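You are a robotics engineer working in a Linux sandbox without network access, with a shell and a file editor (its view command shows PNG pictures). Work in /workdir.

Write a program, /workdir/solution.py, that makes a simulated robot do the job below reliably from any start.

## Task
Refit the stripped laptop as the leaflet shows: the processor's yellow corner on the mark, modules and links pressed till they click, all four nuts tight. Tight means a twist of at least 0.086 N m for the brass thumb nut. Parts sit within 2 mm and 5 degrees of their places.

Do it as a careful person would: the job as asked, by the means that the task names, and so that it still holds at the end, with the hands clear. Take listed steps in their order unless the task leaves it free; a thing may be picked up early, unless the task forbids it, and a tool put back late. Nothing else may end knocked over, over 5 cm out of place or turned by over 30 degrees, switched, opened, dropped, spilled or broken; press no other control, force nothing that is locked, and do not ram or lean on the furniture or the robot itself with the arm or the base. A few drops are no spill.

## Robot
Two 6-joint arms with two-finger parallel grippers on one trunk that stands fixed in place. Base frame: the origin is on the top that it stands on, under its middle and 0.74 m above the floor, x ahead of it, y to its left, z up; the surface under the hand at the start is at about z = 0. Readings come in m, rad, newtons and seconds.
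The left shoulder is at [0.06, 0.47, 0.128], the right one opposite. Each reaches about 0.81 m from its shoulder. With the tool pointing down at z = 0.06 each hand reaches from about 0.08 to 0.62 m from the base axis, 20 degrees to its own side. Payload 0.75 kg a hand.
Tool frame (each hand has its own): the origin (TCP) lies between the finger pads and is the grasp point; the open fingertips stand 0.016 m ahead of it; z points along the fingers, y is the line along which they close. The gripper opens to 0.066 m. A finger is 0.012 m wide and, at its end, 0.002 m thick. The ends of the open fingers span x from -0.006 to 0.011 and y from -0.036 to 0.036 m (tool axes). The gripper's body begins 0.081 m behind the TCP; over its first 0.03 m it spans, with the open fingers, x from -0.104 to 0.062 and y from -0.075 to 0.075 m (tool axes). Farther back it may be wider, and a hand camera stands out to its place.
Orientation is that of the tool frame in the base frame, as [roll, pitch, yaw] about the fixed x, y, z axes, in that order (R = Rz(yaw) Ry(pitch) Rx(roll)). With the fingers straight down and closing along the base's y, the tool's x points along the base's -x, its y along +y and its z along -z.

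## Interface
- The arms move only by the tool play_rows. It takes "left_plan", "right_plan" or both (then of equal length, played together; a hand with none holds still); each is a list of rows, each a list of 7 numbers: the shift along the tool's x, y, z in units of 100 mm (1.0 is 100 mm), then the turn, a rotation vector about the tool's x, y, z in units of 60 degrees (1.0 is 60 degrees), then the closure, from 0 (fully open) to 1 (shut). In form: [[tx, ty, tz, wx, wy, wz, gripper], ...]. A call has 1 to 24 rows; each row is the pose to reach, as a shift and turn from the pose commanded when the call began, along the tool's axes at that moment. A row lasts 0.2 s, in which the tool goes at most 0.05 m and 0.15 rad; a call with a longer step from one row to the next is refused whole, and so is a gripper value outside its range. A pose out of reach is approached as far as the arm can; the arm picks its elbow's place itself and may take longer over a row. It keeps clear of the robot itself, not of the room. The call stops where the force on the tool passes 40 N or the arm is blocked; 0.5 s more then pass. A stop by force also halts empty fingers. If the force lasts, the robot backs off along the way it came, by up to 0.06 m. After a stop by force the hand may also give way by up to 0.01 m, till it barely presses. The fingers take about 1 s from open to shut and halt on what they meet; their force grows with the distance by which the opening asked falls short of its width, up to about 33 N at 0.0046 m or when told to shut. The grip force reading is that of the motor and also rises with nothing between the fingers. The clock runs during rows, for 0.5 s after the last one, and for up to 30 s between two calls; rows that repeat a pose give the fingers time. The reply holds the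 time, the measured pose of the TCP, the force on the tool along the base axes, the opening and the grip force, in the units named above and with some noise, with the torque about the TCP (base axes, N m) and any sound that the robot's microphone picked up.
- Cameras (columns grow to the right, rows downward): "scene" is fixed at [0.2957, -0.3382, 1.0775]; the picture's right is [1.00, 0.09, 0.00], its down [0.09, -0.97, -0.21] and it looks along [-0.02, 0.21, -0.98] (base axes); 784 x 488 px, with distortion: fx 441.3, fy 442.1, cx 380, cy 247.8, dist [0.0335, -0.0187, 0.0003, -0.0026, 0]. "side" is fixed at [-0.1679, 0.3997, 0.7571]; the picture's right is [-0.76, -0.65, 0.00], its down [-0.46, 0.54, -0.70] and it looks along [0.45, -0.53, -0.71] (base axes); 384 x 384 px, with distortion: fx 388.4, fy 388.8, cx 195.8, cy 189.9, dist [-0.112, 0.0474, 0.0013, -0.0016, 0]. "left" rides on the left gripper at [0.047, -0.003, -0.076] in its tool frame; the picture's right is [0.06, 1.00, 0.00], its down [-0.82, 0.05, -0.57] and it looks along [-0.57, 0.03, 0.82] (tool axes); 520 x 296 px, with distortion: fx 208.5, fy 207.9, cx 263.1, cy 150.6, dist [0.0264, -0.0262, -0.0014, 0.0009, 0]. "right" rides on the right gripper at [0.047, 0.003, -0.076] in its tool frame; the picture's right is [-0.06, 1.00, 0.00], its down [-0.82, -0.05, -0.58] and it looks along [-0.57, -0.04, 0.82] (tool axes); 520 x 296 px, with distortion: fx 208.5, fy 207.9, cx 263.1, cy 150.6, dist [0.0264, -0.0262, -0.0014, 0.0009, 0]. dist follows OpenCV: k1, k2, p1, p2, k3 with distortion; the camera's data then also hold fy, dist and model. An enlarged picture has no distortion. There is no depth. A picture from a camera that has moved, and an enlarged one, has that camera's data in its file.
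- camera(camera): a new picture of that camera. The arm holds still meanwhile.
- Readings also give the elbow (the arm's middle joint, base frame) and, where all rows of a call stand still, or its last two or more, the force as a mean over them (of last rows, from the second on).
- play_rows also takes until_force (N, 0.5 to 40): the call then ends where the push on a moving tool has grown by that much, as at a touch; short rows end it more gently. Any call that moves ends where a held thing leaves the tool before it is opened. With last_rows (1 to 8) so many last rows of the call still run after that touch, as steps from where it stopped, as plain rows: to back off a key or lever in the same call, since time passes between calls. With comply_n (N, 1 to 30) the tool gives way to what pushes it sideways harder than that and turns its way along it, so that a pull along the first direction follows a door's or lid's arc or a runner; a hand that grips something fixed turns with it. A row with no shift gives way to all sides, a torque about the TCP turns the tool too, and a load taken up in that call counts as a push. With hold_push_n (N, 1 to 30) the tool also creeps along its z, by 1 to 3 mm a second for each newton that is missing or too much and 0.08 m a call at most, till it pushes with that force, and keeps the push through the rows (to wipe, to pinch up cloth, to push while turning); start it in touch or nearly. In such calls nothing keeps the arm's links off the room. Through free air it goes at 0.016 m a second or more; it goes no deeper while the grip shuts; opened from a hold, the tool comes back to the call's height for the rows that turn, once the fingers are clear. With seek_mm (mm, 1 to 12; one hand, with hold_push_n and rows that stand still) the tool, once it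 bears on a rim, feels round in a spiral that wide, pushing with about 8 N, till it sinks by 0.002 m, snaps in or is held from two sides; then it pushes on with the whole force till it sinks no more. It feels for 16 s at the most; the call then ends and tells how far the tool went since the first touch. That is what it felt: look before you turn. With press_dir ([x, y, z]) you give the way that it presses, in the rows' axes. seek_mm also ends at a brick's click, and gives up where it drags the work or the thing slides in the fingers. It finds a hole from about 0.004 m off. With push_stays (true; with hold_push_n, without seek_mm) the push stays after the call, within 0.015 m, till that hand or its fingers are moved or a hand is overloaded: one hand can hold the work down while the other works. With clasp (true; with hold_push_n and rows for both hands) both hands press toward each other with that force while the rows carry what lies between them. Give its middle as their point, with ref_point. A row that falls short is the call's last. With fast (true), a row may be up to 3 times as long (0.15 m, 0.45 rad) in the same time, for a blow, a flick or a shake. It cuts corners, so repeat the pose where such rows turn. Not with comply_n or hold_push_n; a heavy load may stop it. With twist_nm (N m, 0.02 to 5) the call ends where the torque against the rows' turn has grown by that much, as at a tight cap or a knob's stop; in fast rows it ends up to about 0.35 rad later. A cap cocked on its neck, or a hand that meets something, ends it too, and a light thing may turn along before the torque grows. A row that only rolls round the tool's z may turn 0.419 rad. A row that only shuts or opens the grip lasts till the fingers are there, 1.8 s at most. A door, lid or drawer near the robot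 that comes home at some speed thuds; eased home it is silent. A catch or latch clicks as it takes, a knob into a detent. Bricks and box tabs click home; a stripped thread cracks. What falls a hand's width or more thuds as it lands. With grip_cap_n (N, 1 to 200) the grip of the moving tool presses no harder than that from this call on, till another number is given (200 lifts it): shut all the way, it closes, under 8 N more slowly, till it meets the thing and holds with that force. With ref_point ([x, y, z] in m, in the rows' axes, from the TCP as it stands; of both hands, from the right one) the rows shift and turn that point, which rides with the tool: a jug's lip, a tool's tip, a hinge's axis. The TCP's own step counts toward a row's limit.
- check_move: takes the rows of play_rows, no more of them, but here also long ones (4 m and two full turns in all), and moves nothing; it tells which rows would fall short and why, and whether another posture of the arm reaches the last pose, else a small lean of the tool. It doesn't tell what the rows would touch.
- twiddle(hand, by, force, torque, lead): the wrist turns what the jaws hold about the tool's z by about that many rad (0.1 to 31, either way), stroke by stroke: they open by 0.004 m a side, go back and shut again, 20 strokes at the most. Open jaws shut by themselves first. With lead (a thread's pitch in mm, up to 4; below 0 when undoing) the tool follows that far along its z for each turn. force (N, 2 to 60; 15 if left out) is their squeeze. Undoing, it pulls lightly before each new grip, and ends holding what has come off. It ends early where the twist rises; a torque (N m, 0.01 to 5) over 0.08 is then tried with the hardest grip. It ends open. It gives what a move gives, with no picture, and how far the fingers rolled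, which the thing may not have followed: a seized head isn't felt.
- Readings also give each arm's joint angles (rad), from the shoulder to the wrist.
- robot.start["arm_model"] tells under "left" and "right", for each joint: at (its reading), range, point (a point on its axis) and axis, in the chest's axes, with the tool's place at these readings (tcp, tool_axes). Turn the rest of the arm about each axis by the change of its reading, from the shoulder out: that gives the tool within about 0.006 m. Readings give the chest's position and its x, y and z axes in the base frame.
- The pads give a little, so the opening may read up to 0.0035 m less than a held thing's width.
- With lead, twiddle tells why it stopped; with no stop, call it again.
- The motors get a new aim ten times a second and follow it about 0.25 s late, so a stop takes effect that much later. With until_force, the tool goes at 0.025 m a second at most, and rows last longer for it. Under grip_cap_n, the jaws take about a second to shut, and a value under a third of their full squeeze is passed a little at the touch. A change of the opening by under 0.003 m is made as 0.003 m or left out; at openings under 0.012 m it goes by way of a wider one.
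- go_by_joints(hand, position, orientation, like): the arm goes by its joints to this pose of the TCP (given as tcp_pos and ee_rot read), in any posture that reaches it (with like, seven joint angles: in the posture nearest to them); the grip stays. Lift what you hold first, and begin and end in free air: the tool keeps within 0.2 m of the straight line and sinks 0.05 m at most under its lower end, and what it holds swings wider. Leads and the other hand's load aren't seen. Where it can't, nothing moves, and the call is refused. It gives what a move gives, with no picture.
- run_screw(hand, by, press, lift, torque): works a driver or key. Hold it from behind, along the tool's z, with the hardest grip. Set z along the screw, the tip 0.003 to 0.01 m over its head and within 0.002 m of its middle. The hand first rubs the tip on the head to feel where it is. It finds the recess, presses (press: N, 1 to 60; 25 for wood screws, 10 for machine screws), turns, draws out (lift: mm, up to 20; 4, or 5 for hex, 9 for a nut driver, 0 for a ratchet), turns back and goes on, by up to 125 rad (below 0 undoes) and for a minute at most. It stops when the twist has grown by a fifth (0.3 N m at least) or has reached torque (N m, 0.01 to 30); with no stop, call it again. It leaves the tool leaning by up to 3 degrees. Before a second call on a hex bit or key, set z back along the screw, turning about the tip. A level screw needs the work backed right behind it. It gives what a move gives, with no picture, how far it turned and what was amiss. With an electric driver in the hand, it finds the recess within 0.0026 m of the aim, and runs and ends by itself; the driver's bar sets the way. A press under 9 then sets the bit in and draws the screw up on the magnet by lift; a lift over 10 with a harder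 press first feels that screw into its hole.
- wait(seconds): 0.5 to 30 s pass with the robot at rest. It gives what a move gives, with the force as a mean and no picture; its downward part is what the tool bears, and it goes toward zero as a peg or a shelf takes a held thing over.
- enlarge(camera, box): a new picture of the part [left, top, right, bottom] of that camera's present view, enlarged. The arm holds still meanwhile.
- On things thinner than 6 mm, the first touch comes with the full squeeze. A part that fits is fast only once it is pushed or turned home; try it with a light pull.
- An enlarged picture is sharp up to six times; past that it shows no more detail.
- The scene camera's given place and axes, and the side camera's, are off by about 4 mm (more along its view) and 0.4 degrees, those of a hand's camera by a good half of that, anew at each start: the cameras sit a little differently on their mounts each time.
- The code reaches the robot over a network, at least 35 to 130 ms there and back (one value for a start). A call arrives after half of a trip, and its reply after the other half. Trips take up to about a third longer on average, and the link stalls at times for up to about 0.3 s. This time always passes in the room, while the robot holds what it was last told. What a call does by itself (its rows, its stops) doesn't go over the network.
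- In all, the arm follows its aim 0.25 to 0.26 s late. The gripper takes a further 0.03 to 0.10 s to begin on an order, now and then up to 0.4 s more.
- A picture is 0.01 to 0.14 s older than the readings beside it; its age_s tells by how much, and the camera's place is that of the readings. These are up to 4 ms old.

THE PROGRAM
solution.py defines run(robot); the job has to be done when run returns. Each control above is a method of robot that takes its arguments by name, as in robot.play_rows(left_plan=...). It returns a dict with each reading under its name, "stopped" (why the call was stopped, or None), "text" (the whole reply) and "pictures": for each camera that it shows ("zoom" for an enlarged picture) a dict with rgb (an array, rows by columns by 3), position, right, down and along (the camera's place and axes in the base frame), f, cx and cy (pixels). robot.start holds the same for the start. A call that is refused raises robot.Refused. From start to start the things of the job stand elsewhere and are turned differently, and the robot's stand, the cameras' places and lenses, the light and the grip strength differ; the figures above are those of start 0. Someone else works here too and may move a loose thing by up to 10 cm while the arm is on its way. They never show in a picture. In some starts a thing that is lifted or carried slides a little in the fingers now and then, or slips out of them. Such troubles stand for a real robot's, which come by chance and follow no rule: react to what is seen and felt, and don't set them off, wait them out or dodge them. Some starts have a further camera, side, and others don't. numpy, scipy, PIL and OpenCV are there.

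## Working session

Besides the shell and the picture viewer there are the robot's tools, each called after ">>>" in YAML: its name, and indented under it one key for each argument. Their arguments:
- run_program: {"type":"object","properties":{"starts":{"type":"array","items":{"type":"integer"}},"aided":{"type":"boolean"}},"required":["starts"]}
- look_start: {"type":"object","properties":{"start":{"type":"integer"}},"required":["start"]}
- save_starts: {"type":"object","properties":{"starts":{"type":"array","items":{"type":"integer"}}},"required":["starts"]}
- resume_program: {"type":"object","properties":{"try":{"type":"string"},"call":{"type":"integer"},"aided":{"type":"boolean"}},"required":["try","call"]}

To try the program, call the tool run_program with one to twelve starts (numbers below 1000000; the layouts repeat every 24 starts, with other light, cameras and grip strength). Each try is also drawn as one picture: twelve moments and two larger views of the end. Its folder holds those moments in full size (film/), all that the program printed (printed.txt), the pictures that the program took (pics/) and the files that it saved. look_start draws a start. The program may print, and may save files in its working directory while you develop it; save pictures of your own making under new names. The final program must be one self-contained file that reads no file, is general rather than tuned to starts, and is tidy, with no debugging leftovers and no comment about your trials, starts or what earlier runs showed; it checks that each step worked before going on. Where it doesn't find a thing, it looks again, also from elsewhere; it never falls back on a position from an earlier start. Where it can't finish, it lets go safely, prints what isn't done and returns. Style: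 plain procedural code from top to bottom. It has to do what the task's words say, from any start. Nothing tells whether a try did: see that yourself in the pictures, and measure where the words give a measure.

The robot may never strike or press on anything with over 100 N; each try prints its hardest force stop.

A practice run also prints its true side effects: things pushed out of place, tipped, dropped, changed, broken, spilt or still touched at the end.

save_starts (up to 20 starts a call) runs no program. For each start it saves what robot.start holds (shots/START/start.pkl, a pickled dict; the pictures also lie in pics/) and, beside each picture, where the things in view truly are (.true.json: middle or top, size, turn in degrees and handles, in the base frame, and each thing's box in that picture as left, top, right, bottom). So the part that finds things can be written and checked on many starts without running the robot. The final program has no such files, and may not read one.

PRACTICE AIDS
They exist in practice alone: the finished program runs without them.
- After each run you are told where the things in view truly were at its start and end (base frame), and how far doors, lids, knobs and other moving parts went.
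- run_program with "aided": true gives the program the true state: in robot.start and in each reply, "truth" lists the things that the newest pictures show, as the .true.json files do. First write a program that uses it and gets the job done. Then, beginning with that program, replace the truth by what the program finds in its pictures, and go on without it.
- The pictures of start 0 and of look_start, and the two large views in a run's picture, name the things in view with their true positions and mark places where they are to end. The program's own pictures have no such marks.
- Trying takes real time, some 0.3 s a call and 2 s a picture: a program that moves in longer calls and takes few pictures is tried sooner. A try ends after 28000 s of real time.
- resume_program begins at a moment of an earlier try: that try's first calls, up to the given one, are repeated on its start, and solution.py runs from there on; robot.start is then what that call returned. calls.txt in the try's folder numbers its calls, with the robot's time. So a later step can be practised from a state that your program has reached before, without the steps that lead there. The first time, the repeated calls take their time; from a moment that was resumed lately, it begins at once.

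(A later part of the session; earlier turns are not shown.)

```bash
cd /workdir && cat src/c_arm.py src/g_job.py
```

```text
# ------------------------------------------------------------------ the arms

HANDS = ("left", "right")
UPPER_ARM, FOREARM, HAND, WIDEST = (0.0595, 0, 0.3), 0.3, 0.1998, 0.066
DOWN, TIP = pose(turn=np.diag([-1.0, 1.0, -1.0])), pose([0, 0, 0.016])
STIFFNESS, TOUCH = np.array([43, 265, 227, 10, 37, 10.0]), 5.0
# What may be amiss in an arm's readings: its six joints' zeros, its camera's mount and its stand.
ARM_DOUBT = np.r_[0.012, 0.02, 0.02, [0.05] * 3, [3 * MM] * 3, [0.005] * 3, [6 * MM] * 2, 2 * MM, 0.002, 0.002, 0.008]
ARM_DRIFT = np.r_[[0.0003] * 3, [0.0006] * 3, [0] * 6, 0.25 * MM, 0.25 * MM, 0.1 * MM, 0, 0, 0.0005]
NUDGE = np.r_[[0] * 12, 7 * MM, 7 * MM, 0, 0, 0, 0.02]
VIEW_DOUBT = np.r_[0.12 * MM, 0.12 * MM, 0.35 * MM, 0.003, 0.003, 0.001]


def about(axis, angle):
    return pose(turn=np.eye(3)[axis] * angle)


def raised(place, height):
    return pose([0, 0, height]) @ place


def tool_at(arm, q):
    elbow = pose(arm["shoulder"]) @ about(2, q[0]) @ about(1, q[1]) @ pose(UPPER_ARM) @ about(1, q[2])
    return elbow @ pose([0, 0, FOREARM], [0, 0, q[3]]) @ about(1, q[4]) @ pose([0, 0, HAND], [0, 0, q[5]])


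def joints_at(arm, tool):
    """The joint angles, elbow up, for a pose of the tool; the arm is stretched toward a pose out of reach."""
    wrist = tool[:3, 3] - HAND * tool[:3, 2] - arm["shoulder"]
    upper, kink = norm(UPPER_ARM), np.arctan2(UPPER_ARM[0], UPPER_ARM[2])
    bend = np.arccos(np.clip((wrist @ wrist - upper ** 2 - FOREARM ** 2) / (2 * upper * FOREARM), -1, 1))
    waist = np.arctan2(wrist[1], wrist[0])
    lift = np.arctan2(norm(wrist[:2]), wrist[2]) - np.arctan2(FOREARM * np.sin(bend), upper + FOREARM * np.cos(bend))
    rest = (about(2, waist) @ about(1, lift + bend))[:3, :3].T @ tool[:3, :3]
    return np.array([waist, lift - kink, bend + kink, np.arctan2(rest[1, 2], rest[0, 2]),
                     np.arccos(np.clip(rest[2, 2], -1, 1)), np.arctan2(rest[2, 1], -rest[2, 0])])


def true_tool(arm, q=None, errors=None):
    """Where the tool truly is at these readings of the joints."""
    errors = arm["errors"] if errors is None else errors
    return pose(errors[12:15], errors[15:]) @ tool_at(arm, (arm["q"] if q is None else q) + errors[:6])


def mount(arm, errors):
    return pose(errors[6:9], errors[9:12]) @ arm["eye"]


def readings_for(arm, tool):
    """The readings of the joints at which the tool truly has this pose."""
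    errors = arm["errors"]
    return joints_at(arm, inverse(pose(errors[12:15], errors[15:])) @ tool) - errors[:6]


def read_tool(reply, hand):
    return pose(reply[hand + "_tcp_pos"], Rotation.from_euler("xyz", reply[hand + "_ee_rot"]).as_matrix())


def new_arm(start, hand):
    arm = {"hand": hand, "side": 1 if hand == "left" else -1, "closure": 0.0, "held": None, "busy": True,
           "lead": np.zeros(6),
           "shoulder": np.add(start["chest position"], start["arm_model"][hand]["point"][1]),
           "eye": inverse(read_tool(start, hand)) @ as_view(start["pictures"][hand])["pose"],
           "lens": as_view(start["pictures"][hand]), "errors": np.zeros(18), "doubt": np.diag(ARM_DOUBT ** 2)}
    take_readings(arm, start)
    return arm


def take_readings(arm, reply):
    hand = arm["hand"]
    arm["q"] = joints_at(arm, read_tool(reply, hand))
    arm["opening"] = reply[hand + "_opening"]
    arm["force"] = np.array(reply.get(hand + "_mean force", reply[hand + "_force"]))
    arm["twist"] = reply[hand + "_moment"][2]


def friction_leads(arm, q):
    """By how much each joint's command leads the joint while it turns backward, and forward."""
    tool = tool_at(arm, q)
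    wrist, tip = [norm(carry(tool, [0, 0, -back])[:2] - arm["shoulder"][:2]) for back in (HAND, 0)]
    sag = np.array([0, 2 - 47 * wrist, -8.5, 0, 1 - 69 * (tip - wrist), 0])
    friction = np.array([2.6, 29 * wrist, 7, 3, 4, 3])
    return 0.001 * (sag - friction), 0.001 * (sag + friction)


def levers(arm):
    """How the fingertips shift and turn, in the base's axes, with each joint."""
    tool = true_tool(arm)
    steps = [gap(tool @ TIP, true_tool(arm, arm["q"] + step) @ TIP) for step in 1e-4 * np.eye(6)]
    return np.kron(np.eye(2), tool[:3, :3]) @ np.transpose(steps) / 1e-4


def row_between(start, goal, closure):
    return [*(gap(start, goal) / np.repeat([0.1, np.pi / 3], 3)).tolist(), closure]


def play(cell, arm, aims, longest_turn=0.146, **options):
    """Play rows through the given commands (joint angles). Returns why they were stopped, or None."""
    way = [arm["q"] + arm["lead"]]
    for aim in aims:
        step = gap(tool_at(arm, way[-1]), tool_at(arm, aim))
        rows = max(norm(step[:3]) / 0.048, norm(step[3:]) / longest_turn)
        way += list(np.linspace(way[-1], aim, int(1.4 * rows) + 2 if rows > 1 else 2)[1:])
    for first in range(1, len(way), 24):
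        chunk, commanded = way[first:first + 24], tool_at(arm, way[first - 1])
        rows = [row_between(commanded, tool_at(arm, aim), arm["closure"]) for aim in chunk]
        reply = cell["robot"].play_rows(**{arm["hand"] + "_plan": rows}, **options)
        take_readings(arm, reply)
        cell["heard"] += [reply["heard"]] if "heard" in reply else []
        short = [key for key in reply if "out of reach" in key]
        arm["lead"] = np.zeros(6) if reply["stopped"] or short else chunk[-1] - arm["q"]
        if reply["stopped"] or short:
            return reply["stopped"] or short[0]
    return None


def way_between(arm, start, goal):
    """Joint angles along a way on which the tool swings round the shoulder at an even radius and height."""
    ends = [tool_at(arm, q) for q in (start, goal)]
    first, last = [(end[0, 3] - arm["shoulder"][0]) + 1j * (end[1, 3] - arm["shoulder"][1]) for end in ends]
    count = int(max(norm(ends[1][:3, 3] - ends[0][:3, 3]) / 0.006, np.abs(goal - start).max() / 0.025)) + 1
    way = []
    for share in np.arange(1, count) / count:
        tool = tool_at(arm, start + share * (goal - start))
        spot = (abs(first) + share * (abs(last) - abs(first))) * np.exp(1j * (np.angle(first) + share * np.angle(last / first)))
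        tool[:3, 3] = [*(arm["shoulder"][:2] + [spot.real, spot.imag]), (1 - share) * ends[0][2, 3] + share * ends[1][2, 3]]
        way.append(joints_at(arm, tool))
    return way + [goal]


def move(cell, arm, *tools, pace=0.045):
    """Move the tool through true poses, at most pace a row, with each joint's command ahead of it by its friction."""
    way = [arm["q"]]
    for tool in tools:
        way += way_between(arm, way[-1], readings_for(arm, tool))
    lead, anchor, aims, pending = arm["lead"], arm["q"], [], None
    last = tool_at(arm, anchor + lead)
    for q in way[1:]:
        backward, forward = friction_leads(arm, q)
        moved = np.abs(q - anchor) > 0.004
        lead, anchor = np.where(moved, np.where(q > anchor, forward, backward), lead), np.where(moved, q, anchor)
        step = gap(last, tool_at(arm, q + lead))
        if pending is not None and (norm(step[:3]) > pace or norm(step[3:]) > 0.14):
            aims.append(pending)
            last = tool_at(arm, pending)
        pending = q + lead
    return play(cell, arm, aims + [pending])


def miss(arm, target):
    """How far the fingertips are from where target has them."""
    return (true_tool(arm) @ TIP - target @ TIP)[:3, 3]


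def steer(cell, arm, target, steps, aside, upright):
    """Come down to target in steps, learning how far the commands must lead, till the fingertips are near enough."""
    start, goal = arm["q"], readings_for(arm, target)
    arm["bias"] = arm["lead"]
    for share in 1 - np.maximum(1 - np.arange(1, steps + 6) / steps, 0) ** 1.5:
        if play(cell, arm, [start + share * (goal - start) + arm["bias"]]):
            return False
        off = miss(arm, target)
        if arm["force"][2] > 1.5 * TOUCH or share == 1 and norm(off[:2]) < aside and off[2] < upright:
            break
        arm["bias"] = arm["bias"] + 0.45 * (arm["lead"] - arm["bias"])
    return norm(off[:2]) < 2 * aside and -3 * upright < off[2] < 1.5 * upright


def lower(cell, arm, target):
    """Go on down from where steer has led, in short steps, till something bears the hand. Returns its height over target."""
    above = (true_tool(arm, arm["q"] + arm["lead"] - arm["bias"]) @ TIP - target @ TIP)[2, 3]
    for height in np.arange(above - 2.5 * MM, -12 * MM, -2.5 * MM):
        if play(cell, arm, [readings_for(arm, raised(target, height)) + arm["bias"]]) or arm["force"][2] > TOUCH:
            break
    return miss(arm, target)[2]


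def push(cell, arm, force):
    """Push straight down by so many newtons more, on something that the hand already touches."""
    return play(cell, arm, [arm["q"] + arm["lead"] - share * force * levers(arm)[2] / STIFFNESS for share in (0.5, 1)])


def relax(cell, arm):
    """Take all push off the hand, where it is."""
    return play(cell, arm, [arm["q"] + np.mean(friction_leads(arm, arm["q"]), axis=0)] * 2)


def set_opening(cell, arm, opening):
    arm["closure"] = float(np.clip((WIDEST - opening) / WIDEST, 0, 1))
    return play(cell, arm, [arm["q"] + arm["lead"]] * 3)


# ------------------------------------------------------------------ taking and putting

def close_look(cell, arm, thing, margin):
    return look(cell, arm, corners(thing["kind"]["model"], thing["pose"], margin))


def spot(cell, thing, way):
    """Go over the thing and see just how it lies. Returns whether it is there."""
    arm = way["arm"]
    travel(cell, arm, raised(thing["pose"] @ way["hold"] @ pose([0, 0, -0.03]), 0.025))
    set_opening(cell, arm, WIDEST)
    view = close_look(cell, arm, thing, 0.025)
    found = [(kind, *recognise([view], kind, thing["pose"], 0.012))
             for kind in cell["kinds"].values() if kind["name"] == thing["kind"]["name"]]
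    kind, place, score = max(found, key=lambda each: each[2])
    if score > LIKELY:
        thing.update(kind=kind, pose=place)
    return score > LIKELY


def take(cell, thing, way):
    """Grip the thing and lift it. Returns whether the hand holds it."""
    arm = way["arm"]
    travel(cell, arm, raised(thing["pose"] @ way["hold"], 0.022))
    view = close_look(cell, arm, thing, 0.008)
    place, score = match([view], thing["kind"]["model"], thing["pose"], [0.002] * 3 + [0.01, 0.01, 0.03], 0.004)
    if score < 0.25:
        return False
    thing["pose"] = place
    set_opening(cell, arm, way["opening"])
    if steer(cell, arm, place @ way["hold"], 5, 1.5 * MM, 0.9 * MM):
        set_opening(cell, arm, 0)
        if -4 * MM < arm["opening"] - way["width"] < 2 * MM:
            arm["held"], arm["hold"], arm["width"] = thing, inverse(place) @ true_tool(arm), way["width"]
            arm["hold"] = arm["hold"] @ pose([0, inverse(arm["hold"])[1, 3] - inverse(way["hold"])[1, 3], 0])
            forget(cell, thing)
        else:
            set_opening(cell, arm, way["opening"])
    move(cell, arm, raised(true_tool(arm), 0.03), pace=0.008)
    return holding(arm)


def holding(arm):
    """Whether the fingers still have their thing between them."""
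    if arm["held"] and arm["opening"] < 0.5 * arm["width"]:
        arm["held"] = None
    return arm["held"] is not None


def check_hold(cell, arm):
    """See where the hand is over the laptop, and how the thing sits in the fingers."""
    thing = arm["held"]
    model = thing["kind"]["model"]
    view = look(cell, arm)
    learn(arm, view, cell["bench"], cell["laptop"], [(model, true_tool(arm, view["q"]) @ inverse(arm["hold"]))])
    thing["pose"] = true_tool(arm) @ inverse(arm["hold"])
    view = close_look(cell, arm, thing, 0.008)
    tool = true_tool(arm, view["q"])
    guess = tool @ inverse(arm["hold"])
    place, score = match([view], model, guess, [1 * MM, 1 * MM, 0.4 * MM, 0.02, 0.02, 0.02], 0.003)
    if score < 0.5:
        slid = match([view], model, guess, [0.005] * 3 + [0.15] * 3, 0.01)
        place, score = slid if slid[1] > score + 0.1 else (place, score)
    if score > 0.25:
        arm["hold"] = inverse(place) @ tool


def put(cell, arm, goal, entry, slack):
    """Set the held thing down at goal, past pins or guides that begin at the height entry.

    Returns whether it came down to within slack; the hand still grips it."""
    for _ in range(5):
        travel(cell, arm, raised(goal @ arm["hold"], entry + 0.014))
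        if not holding(arm):
            return False
        check_hold(cell, arm)
        tool = goal @ arm["hold"]
        steer(cell, arm, raised(tool, entry + 3.5 * MM), 4, 0.9 * MM, 2 * MM)
        if lower(cell, arm, tool) < slack:
            return holding(arm)
    return False


def let_go(cell, arm):
    """Open the fingers where they are, as far as there is room, and rise. Returns the thing."""
    thing, arm["held"] = arm["held"], None
    thing["pose"] = true_tool(arm) @ inverse(arm["hold"])
    relax(cell, arm)
    set_opening(cell, arm, roomiest(cell, relief(cell), true_tool(arm), arm["width"], (12, 8, 5))[0])
    move(cell, arm, raised(true_tool(arm), 0.03), pace=0.008)
    return thing


def inspect(cell, arm, thing, seat):
    """Measure where a thing that was just let go lies. Returns whether that is on its seat."""
    model = thing["kind"]["model"]
    set_opening(cell, arm, WIDEST)
    learn(arm, look(cell, arm), cell["bench"], cell["laptop"], [(model, thing["pose"])])
    view = close_look(cell, arm, thing, 0.01)
    found = [match([view], model, guess, [0.003] * 3 + [0.04] * 3, 0.004) for guess in (seat, thing["pose"])]
    thing["pose"], score = max(found, key=by_score)
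    off = gap(seat, thing["pose"])
    return score > LIKELY and norm(off[:2]) < 1.7 * MM and off[2] < 2.6 * MM and norm(off[3:]) < 3.5 * DEG


# ------------------------------------------------------------------ pressing and screwing

def press(cell, arm, thing):
    """Press on a module or link with the shut fingertips till it clicks. Returns the arm that did it."""
    top = (0, 0, thing["kind"]["model"]["high"][2] / MM, 0, False, 0)
    ways = [(each, levelled(thing["pose"]) @ hold_for(thing["kind"], top, flip, lean), 3 * lean ** 2 + 0.4 * (each is not arm))
            for each in cell["arms"] for flip in np.arange(4) * np.pi / 2 for lean in LEANS]
    arm, tool, _ = min(ways, key=lambda way: way[2] + strain(cell, *way[:2]) + 0.1 * norm(gap(true_tool(way[0]), way[1])))
    set_opening(cell, arm, 0)
    travel(cell, arm, raised(tool, 0.016))
    learn(arm, look(cell, arm), cell["bench"], cell["laptop"], [(thing["kind"]["model"], thing["pose"])])
    steer(cell, arm, raised(tool, 3.5 * MM), 4, 1.5 * MM, 2 * MM)
    lower(cell, arm, tool)
    for _ in range(9):
        if "snap" in cell["heard"] or arm["force"][2] > 32 or push(cell, arm, 4):
            break
    relax(cell, arm)
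    move(cell, arm, raised(tool, 0.025), pace=0.008)
    return arm


def roll(cell, arm, end, pace=0.4, **options):
    """Turn the wrist alone till its joint reads end."""
    start = arm["q"] + arm["lead"]
    count = int(abs(end - start[5]) / pace) + 1
    return play(cell, arm, [np.r_[start[:5], angle] for angle in np.linspace(start[5], end, count + 1)[1:]], 0.41, **options)


def over_stud(arm, seat, height):
    """The tool's pose with its fingertips at this height on a stud's axis, and its wrist at the beginning of a stroke."""
    tool = pose([*seat[:2, 3], height + TIP[2, 3]]) @ DOWN
    return tool @ about(2, -STROKE - readings_for(arm, tool)[5])


def thread_on(cell, arm, seat):
    """Set the held nut on its stud and give it a first turn. Returns whether it then withstands a light pull."""
    for _ in range(4):
        goal = pose(seat[:3, 3], (over_stud(arm, seat, 0) @ inverse(arm["hold"]))[:3, :3])
        if not put(cell, arm, levelled(goal), 0, 2.5 * MM):
            return False
        roll(cell, arm, STROKE)
        relax(cell, arm)
        before, command = true_tool(arm), arm["q"] + arm["lead"]
        move(cell, arm, raised(before, 4 * MM), pace=0.002)
        if miss(arm, before)[2] < 2.2 * MM:
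            return not play(cell, arm, [command] * 2) and holding(arm)
    return False


def tighten(cell, arm, seat):
    """Turn the nut down, stroke by stroke, till it withstands the twist that is asked for."""
    for stroke in range(14):
        height = max((true_tool(arm) @ TIP)[2, 3] - 0.6 * MM, LOWEST_GRIP)
        relax(cell, arm)
        set_opening(cell, arm, arm["width"] + 7 * MM)
        roll(cell, arm, -STROKE)
        steer(cell, arm, over_stud(arm, seat, height), 1, 0.8 * MM, 1 * MM)
        set_opening(cell, arm, 0)
        if not holding(arm):
            return False
        roll(cell, arm, STROKE, twist_nm=0.1)
        if arm["q"][5] < STROKE - 0.1:
            return True
    return False


# ------------------------------------------------------------------ the job

STROKE, LOWEST_GRIP = 2.75, 35 * MM
ORDER = [("blue speaker", 0), ("red speaker", 0), ("fan", 0), ("fan", 1), ("port board", 0), ("processor", 0),
         ("heat sink", 0), ("nut", 0), ("nut", 1), ("radio card", 0), ("drive", 0), ("drive", 1), ("memory module", 0),
         ("memory module", 1), ("battery", 0), ("nut", 2), ("nut", 3), ("red link", 0), ("yellow link", 0)]


def fetch(cell, name, seat):
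    """Find a part of this name and take it. Returns the way in which it is held, or None."""
    thing = search(cell, name, seat)
    way = thing and plan(cell, thing, seat)
    if way and not spot(cell, thing, way):
        forget(cell, thing)
        cell["mirages"].append(thing)
        return None
    way = way and plan(cell, thing, seat)
    return way if way and take(cell, thing, way) else None


def make_fast(cell, arm, seat):
    """Seat the held part, and press it home or tighten it. Returns whether that is done."""
    thing, kind = arm["held"], arm["held"]["kind"]
    cell["heard"] = []
    if kind["round"]:
        done = thread_on(cell, arm, seat) and tighten(cell, arm, seat)
        seat = pose([*seat[:2, 3], NUT_FOOT * MM], levelled(true_tool(arm) @ inverse(arm["hold"]))[:3, :3])
    else:
        put(cell, arm, seat, kind["entry"], (3.2 if kind["clicks"] else 2.2) * MM)
        done = True
    if not holding(arm):
        return False
    done = inspect(cell, arm, let_go(cell, arm), seat) and done
    for _ in range(3):
        if done and kind["clicks"] and "snap" not in cell["heard"]:
            arm = press(cell, arm, thing)
            done = inspect(cell, arm, thing, seat)
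    done = done and ("snap" in cell["heard"] or not kind["clicks"])
    if done:
        add_to_bench(cell, thing, seat)
    else:
        cell["loose"].append(thing)
    return done


def add_to_bench(cell, thing, seat):
    u, v, height = gap(cell["laptop"], seat)[:3] / MM
    cell["prisms"] += [(outline + [u, v], foot + height, top + height, colour) for outline, foot, top, colour in thing["kind"]["prisms"]]
    cell["bench"] = laptop_shape(cell["prisms"])
    cell["fitted"].append(thing)


def fit_part(cell, name, number):
    """Bring a part of this name to its seat, by way of a new hold where one won't do. Returns whether that worked."""
    seat = cell["laptop"] @ pose(np.array(cell["kinds"][name]["seats"][number]) * MM)
    for _ in range(8):
        way = fetch(cell, name, seat)
        if way and way["final"]:
            if make_fast(cell, way["arm"], seat):
                return True
        elif way:
            put(cell, way["arm"], way["goal"], 0, 0.006)
            if holding(way["arm"]):
                thing = let_go(cell, way["arm"])
                cell["loose"].append({"kind": cell["kinds"][name], "pose": levelled(thing["pose"])})
    return False


def run(robot):
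    cell = {"robot": robot, "arms": [new_arm(robot.start, hand) for hand in HANDS], "kinds": all_kinds(),
            "scene": as_view(robot.start["pictures"]["scene"]), "mat": shape(mat_prisms(), 50), "prisms": laptop_prisms(),
            "bench": laptop_shape(laptop_prisms()), "loose": [], "fitted": [], "mirages": [], "rests": [], "heard": []}
    for arm in cell["arms"]:
        park(cell, arm)
    survey_table(cell, find_laptop(cell))
    for arm in cell["arms"]:
        calibrate(cell, arm)
    for name, number in ORDER:
        if not fit_part(cell, name, number):
            print("Not done:", name)
    for arm in cell["arms"]:
        park(cell, arm)
```

```bash
cd /workdir && cat src/d_seeing.py src/f_finding.py
```

```text
# ------------------------------------------------------------------ looking

SURE, LIKELY = 0.6, 0.35


def enlarged(cell, camera, lens, points=None):
    """A new picture without distortion: the camera's whole view, or the part of it that holds these points."""
    size = np.array(lens["rgb"].shape[1::-1])
    spots = np.array([[0, 0], size]) if points is None else np.clip(project(lens, points), 0, size)
    half = size / 2 * np.clip((np.ptp(spots, axis=0) / size).max(), 1 / 6, 1)
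    middle = np.clip((spots.min(axis=0) + spots.max(axis=0)) / 2, half, size - half)
    frame = np.r_[middle - half, middle + half].round().astype(int).tolist()
    return as_view(cell["robot"].enlarge(camera=camera, box=frame)["pictures"]["zoom"])


def camera_at(arm, q, errors):
    return true_tool(arm, q, errors) @ mount(arm, errors)


def look(cell, arm, points=None):
    """A picture of the hand's camera, with its true pose and with what the fingers hide."""
    view = enlarged(cell, arm["hand"], dict(arm["lens"], pose=camera_at(arm, arm["q"], arm["errors"])), points)
    view["q"] = joints_at(arm, view["pose"] @ inverse(arm["eye"]))
    view["pose"] = camera_at(arm, view["q"], arm["errors"])
    view["blind"] = [carry(inverse(mount(arm, arm["errors"])), (bulk + [0, arm["opening"] / 2, 0]) * [1, side, 1])
                     for bulk in FINGER_BULK for side in (-1, 1)]
    return view


def corners(model, place, margin=0.0):
    low, high = model["low"] - margin, model["high"] + margin
    return carry(place, [(x, y, z) for x in (low[0], high[0]) for y in (low[1], high[1]) for z in (low[2], high[2])])


def cropped(view, points):
    size = np.array(view["rgb"].shape[1::-1])
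    spots = project(view, points)
    first = np.clip(spots.min(axis=0), 0, size - 24).astype(int)
    last = np.clip(spots.max(axis=0), first + 24, size).astype(int)
    return dict(view, rgb=view["rgb"][first[1]:last[1], first[0]:last[0]], centre=view["centre"] - first)


def learn(arm, view, model, place=None, covers=()):
    """Fit a model whose place is known (the tool's, if none is given), and lay what differs to the arm's errors.

    A fit well off the expected place counts only where it is clearly better: then the laptop has been nudged."""
    def seen(errors):
        return inverse(camera_at(arm, view["q"], errors)) @ (true_tool(arm, view["q"], errors) if place is None else place)

    def attempt(guess, search, nudge):
        unsure = arm["doubt"] + np.diag(ARM_DRIFT ** 2 + (nudge * NUDGE) ** 2)
        doubt = slope @ unsure @ slope.T + lever @ np.diag(VIEW_DOUBT ** 2) @ lever.T
        found, share, knowledge = fit([view], model, guess, doubt, search, covers, prior)
        return found, share - 0.07 * bool(nudge), 0.2 * knowledge, unsure, doubt

    expected = seen(arm["errors"])
    slope = np.transpose([gap(expected, seen(arm["errors"] + step)) for step in 1e-5 * np.eye(18)]) / 1e-5
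    view["pose"] = camera_at(arm, view["q"], arm["errors"])
    prior = view["pose"] @ expected
    tip = inverse(prior) @ true_tool(arm, view["q"]) @ TIP
    lever = np.transpose([gap(np.eye(4), tip @ pose(step[:3], step[3:]) @ inverse(tip)) for step in 1e-5 * np.eye(6)]) / 1e-5
    spread = np.sqrt(np.trace((slope @ arm["doubt"] @ slope.T)[:2, :2]))
    best = attempt(prior, np.clip(4 * spread, 0.002, 0.016), 0)
    for shift in sorted(((u, v, 0) for u in range(-2, 3) for v in range(-2, 3)), key=norm)[:21]:
        if best[1] < 0.5:
            best = max(best, attempt(prior @ pose(0.014 * np.array(shift)), 0.012, 3), key=by_score)
    sideways = [(2.7 * MM, 0, 0), (-2.7 * MM, 0, 0), (0, 2.7 * MM, 0), (0, -2.7 * MM, 0)]
    best = max([best] + [attempt(best[0] @ pose(shift), 0.002, 1) for shift in sideways], key=by_score)
    found, share, knowledge, unsure, doubt = best
    if share < 0.4:
        return False
    gain = unsure @ slope.T
    arm["errors"] = arm["errors"] + gain @ np.linalg.solve(doubt, gap(prior, found))
    unsure = unsure - gain @ knowledge @ np.linalg.solve(np.eye(6) + doubt @ knowledge, gain.T)
    arm["doubt"] = (unsure + unsure.T) / 2
    view["pose"] = camera_at(arm, view["q"], arm["errors"])
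    return True


def discord(view, model, place, covers):
    """How unlike the model's colours are those that the view shows on its upper faces."""
    faces = paint(view, model, place)
    faces[hidden_pixels(view, covers)] = -1
    kernel = np.ones((3, 3), np.uint8)
    faces[cv2.erode(faces, kernel) != cv2.dilate(faces, kernel)] = -1
    offs, weights = [], []
    for face, area in zip(*np.unique(faces[(faces >= 0) & (faces % 2 == 0)], return_counts=True)):
        off = tints(np.median(view["rgb"][faces == face], axis=0)) - tints(model["colours"][face])
        offs.append(off * [0.6, 0.6, 0.2] if model["shiny"][face] else off)
        weights.append(area ** 0.25)
    if not offs:
        return 1.0
    offs = np.array(offs)
    offs[:, 2] -= np.clip(np.average(offs[:, 2], weights=weights), -0.2, 0.2)
    return float(np.average(np.minimum(np.linalg.norm(offs, axis=1), 1), weights=weights))


def match(views, model, guess, doubt, search, covers=(), prior=None):
    """The fitted pose, and a score that is near 1 where edges and colours suit."""
    views = [cropped(view, corners(model, guess, 1.5 * search + 5 * MM)) for view in views]
    place, share, _ = fit(views, model, guess, doubt, search, covers, prior)
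    return place, share - 0.7 * discord(views[-1], model, place, covers)


def by_score(found):
    return found[1]


def levelled(place):
    return pose(place[:3, 3], [0, 0, heading(place)])


def recognise(views, kind, guess, search, covers=()):
    """The likeliest pose near guess of a thing that may lie aslant, or turned so that it looks much the same."""
    def attempt(place, reach, tilt):
        found, score = match(views, kind["model"], place, [reach, reach, 0.006, tilt, tilt, 0.15], reach, covers)
        return found, score - 0.4 * tilt

    def turned(place, tilt):
        return [attempt(place @ pose(kind["pivot"], [0, 0, turn]) @ pose(-kind["pivot"]), 0.003, tilt) for turn in kind["alike"]]

    flat = attempt(levelled(guess), search, 0.005)
    best = max([flat] + turned(flat[0], 0.005), key=by_score)
    middle = (kind["model"]["low"] + kind["model"]["high"]) / 2
    tilts = [(0, 0)] + [(0.22, 0), (-0.22, 0), (0, 0.22), (0, -0.22)] * int(best[1] < SURE)
    aslant = max([attempt(guess, search, 0.15)]
                 + [attempt(best[0] @ pose(middle, [a, b, 0]) @ pose(-middle), search, 0.15) for a, b in tilts], key=by_score)
    return best if best[1] > aslant[1] else max([aslant] + turned(aslant[0], 0.15), key=by_score)


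def sightings(view, kind, around, reach, count):
    """Where within reach of a point the view seems to show things of this kind, with a score for each."""
    model, places = kind["model"], []
    turns = np.arange(0, 1 if kind["round"] else 360, 10) * DEG
    span = norm(model["high"] - model["low"])
    for rough, _ in likely_places(view, model, pose(around), reach, turns[::2], 2 * count + 4, 14 + 90 * span):
        nearby = cropped(view, corners(model, rough, 0.7 * span))
        places += likely_places(nearby, model, pose(rough[:3, 3]), 0.15 * span, turns, 1, 45)
    return [recognise([view], kind, place, 0.005) for place, _ in sorted(places, key=by_score)[::-1][:count]]


def overview(cell):
    """The scene camera's picture of the work place, put together from enlarged pieces."""
    lens, times = cell["scene"], 3
    size = np.array(lens["rgb"].shape[1::-1])
    whole = dict(lens, f=lens["f"] * times, centre=(lens["centre"] + 0.5) * times - 0.5,
                 rgb=np.zeros((*size[::-1] * times, 3), np.float32))
    area = np.stack(np.meshgrid(np.linspace(-0.53, 0.53, 40), np.linspace(-0.3, 0.33, 30), [0.0]), axis=-1)
    spots = np.clip(project(lens, carry(cell["laptop"], area.reshape(-1, 3))), 0, size - 1)
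    step = size / times - 12
    first = spots.min(axis=0)
    for piece in np.unique((spots - first) // step, axis=0):
        corner = np.clip(first + piece * step - 6, 0, size - size / times)
        frame = np.r_[corner, corner + size / times].astype(int).tolist()
        view = as_view(cell["robot"].enlarge(camera="scene", box=frame)["pictures"]["zoom"])
        scale = whole["f"] / view["f"]
        cv2.warpAffine(view["rgb"], np.c_[scale * np.eye(2), whole["centre"] - scale * view["centre"]],
                       tuple(size * times), whole["rgb"], cv2.INTER_LINEAR, cv2.BORDER_TRANSPARENT)
    return whole


# ------------------------------------------------------------------ finding the laptop and the parts

def find_laptop(cell):
    """Find the laptop with the scene camera, and set that camera's pose right by it. Returns the overview."""
    view, model = enlarged(cell, "scene", cell["scene"]), cell["bench"]
    doubt, rest = [0.02, 0.02, 0.008, 0.003, 0.003, 0.05], pose([0.3, 0, 0], [0, 0, -np.pi / 2])
    guesses = likely_places(view, model, rest, (0.15, 0.3), np.arange(-20, 21, 4) * DEG, 4, 110)
    cell["laptop"] = max((match([view], model, guess, doubt, 0.012) for guess, _ in guesses), key=by_score)[0]
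    whole = overview(cell)
    place, score = match([whole], model, cell["laptop"], doubt, 0.004)
    if score < 0.25:
        return None
    cell["laptop"] = pose([*place[:2, 3], 0], [0, 0, heading(place)])
    cell["scene"]["pose"] = whole["pose"] = cell["laptop"] @ inverse(place) @ whole["pose"]
    return whole


def calibrate(cell, arm):
    """Learn the arm's errors from its fingertips and from views of the laptop in unlike postures."""
    views = []
    for u, v, turn, lean in [(150, 0, 1.5, 0), (100, -60, 1.5, 0), (40, -60, -0.75, 0.4), (150, -60, -0.75, 0.4),
                             (150, 60, -1.5, 0.4), (150, 60, -2.3, -0.35)]:
        spot = carry(cell["laptop"], [-u * MM * arm["side"], v * MM, 0.1])
        inward = np.arctan2(*(arm["shoulder"] - spot)[1::-1])
        tool = pose(spot, [0, 0, inward + turn * arm["side"]]) @ DOWN @ about(1, lean)
        if strain(cell, arm, tool) < np.inf and not travel(cell, arm, tool):
            if not views:
                tips = dict(look(cell, arm, both_fingers(true_tool(arm), arm["opening"] + 0.02)), blind=[])
                learn(arm, tips, fingertips(arm["opening"]))
            views.append(look(cell, arm))
            learn(arm, views[-1], cell["bench"], cell["laptop"])
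    if len(views) < 3:
        return False
    arm["doubt"] = np.diag(ARM_DOUBT ** 2)
    learn(arm, tips, fingertips(arm["opening"]))
    return sum(learn(arm, view, cell["bench"], cell["laptop"]) for view in views) > 2


def overlap(one, other):
    """Whether two sightings are of the same thing: the middle of one lies on the other."""
    for a, b in ((one, other), (other, one)):
        model = a["kind"]["model"]
        spot = (inverse(a["pose"]) @ b["pose"])[:2, 3]
        if (spot > 0.9 * model["low"][:2]).all() and (spot < 0.9 * model["high"][:2]).all():
            return True
    return False


def missing(cell, name):
    return len(cell["kinds"][name]["seats"]) > sum(thing["kind"]["name"] == name for thing in cell["loose"] + cell["fitted"])


def survey(cell, view, around, reach):
    """Add to the known loose things those that are still missing and that the view shows within reach of a point."""
    candidates = []
    for kind in cell["kinds"].values():
        if missing(cell, kind["name"]):
            for place, score in sightings(view, kind, around, reach, len(kind["seats"]) + 2):
                candidates.append(({"kind": kind, "pose": place}, score))
    for thing, score in sorted(candidates, key=by_score)[::-1]:
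        name = thing["kind"]["name"]
        known = cell["loose"] + [other for other in cell["fitted"] + cell["mirages"] if other["kind"]["name"] == name]
        if score > 0.25 and missing(cell, name) and not any(overlap(thing, other) for other in known):
            cell["loose"].append(thing)


def survey_table(cell, view):
    survey(cell, view, carry(cell["laptop"], [0, 0.015, 0.009]), (0.32, 0.53))


def nearest(cell, name, seat):
    things = [thing for thing in cell["loose"] if thing["kind"]["name"] == name]
    return min(things, key=lambda thing: norm(gap(thing["pose"], seat)[:3]), default=None)


def search(cell, name, seat):
    """A loose thing of this name: one that is known, else one that the scene camera or a hand's camera finds."""
    for outward in (0.06, -0.17):
        if nearest(cell, name, seat) is None:
            for arm in cell["arms"]:
                park(cell, arm, outward)
            survey_table(cell, overview(cell))
    for arm in cell["arms"]:
        for swing, radius in [(swing, radius) for radius in (0.3, 0.48) for swing in (-1.2, -0.75, -0.3, 0.15)]:
            turn = pose(arm["shoulder"] * [1, 1, 0], [0, 0, swing * arm["side"]])
            tool = turn @ pose([radius, 0, 0.16], [0, 0, np.pi]) @ DOWN
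            if nearest(cell, name, seat) is None and strain(cell, arm, tool) < np.inf:
                travel(cell, arm, tool)
                set_opening(cell, arm, WIDEST)
                survey(cell, look(cell, arm), carry(turn, [radius, 0, 0.009]), 0.22)
    if nearest(cell, name, seat) is None:
        cell["mirages"] = []
    return nearest(cell, name, seat)


def forget(cell, thing):
    cell["loose"] = [other for other in cell["loose"] if other is not thing]
```

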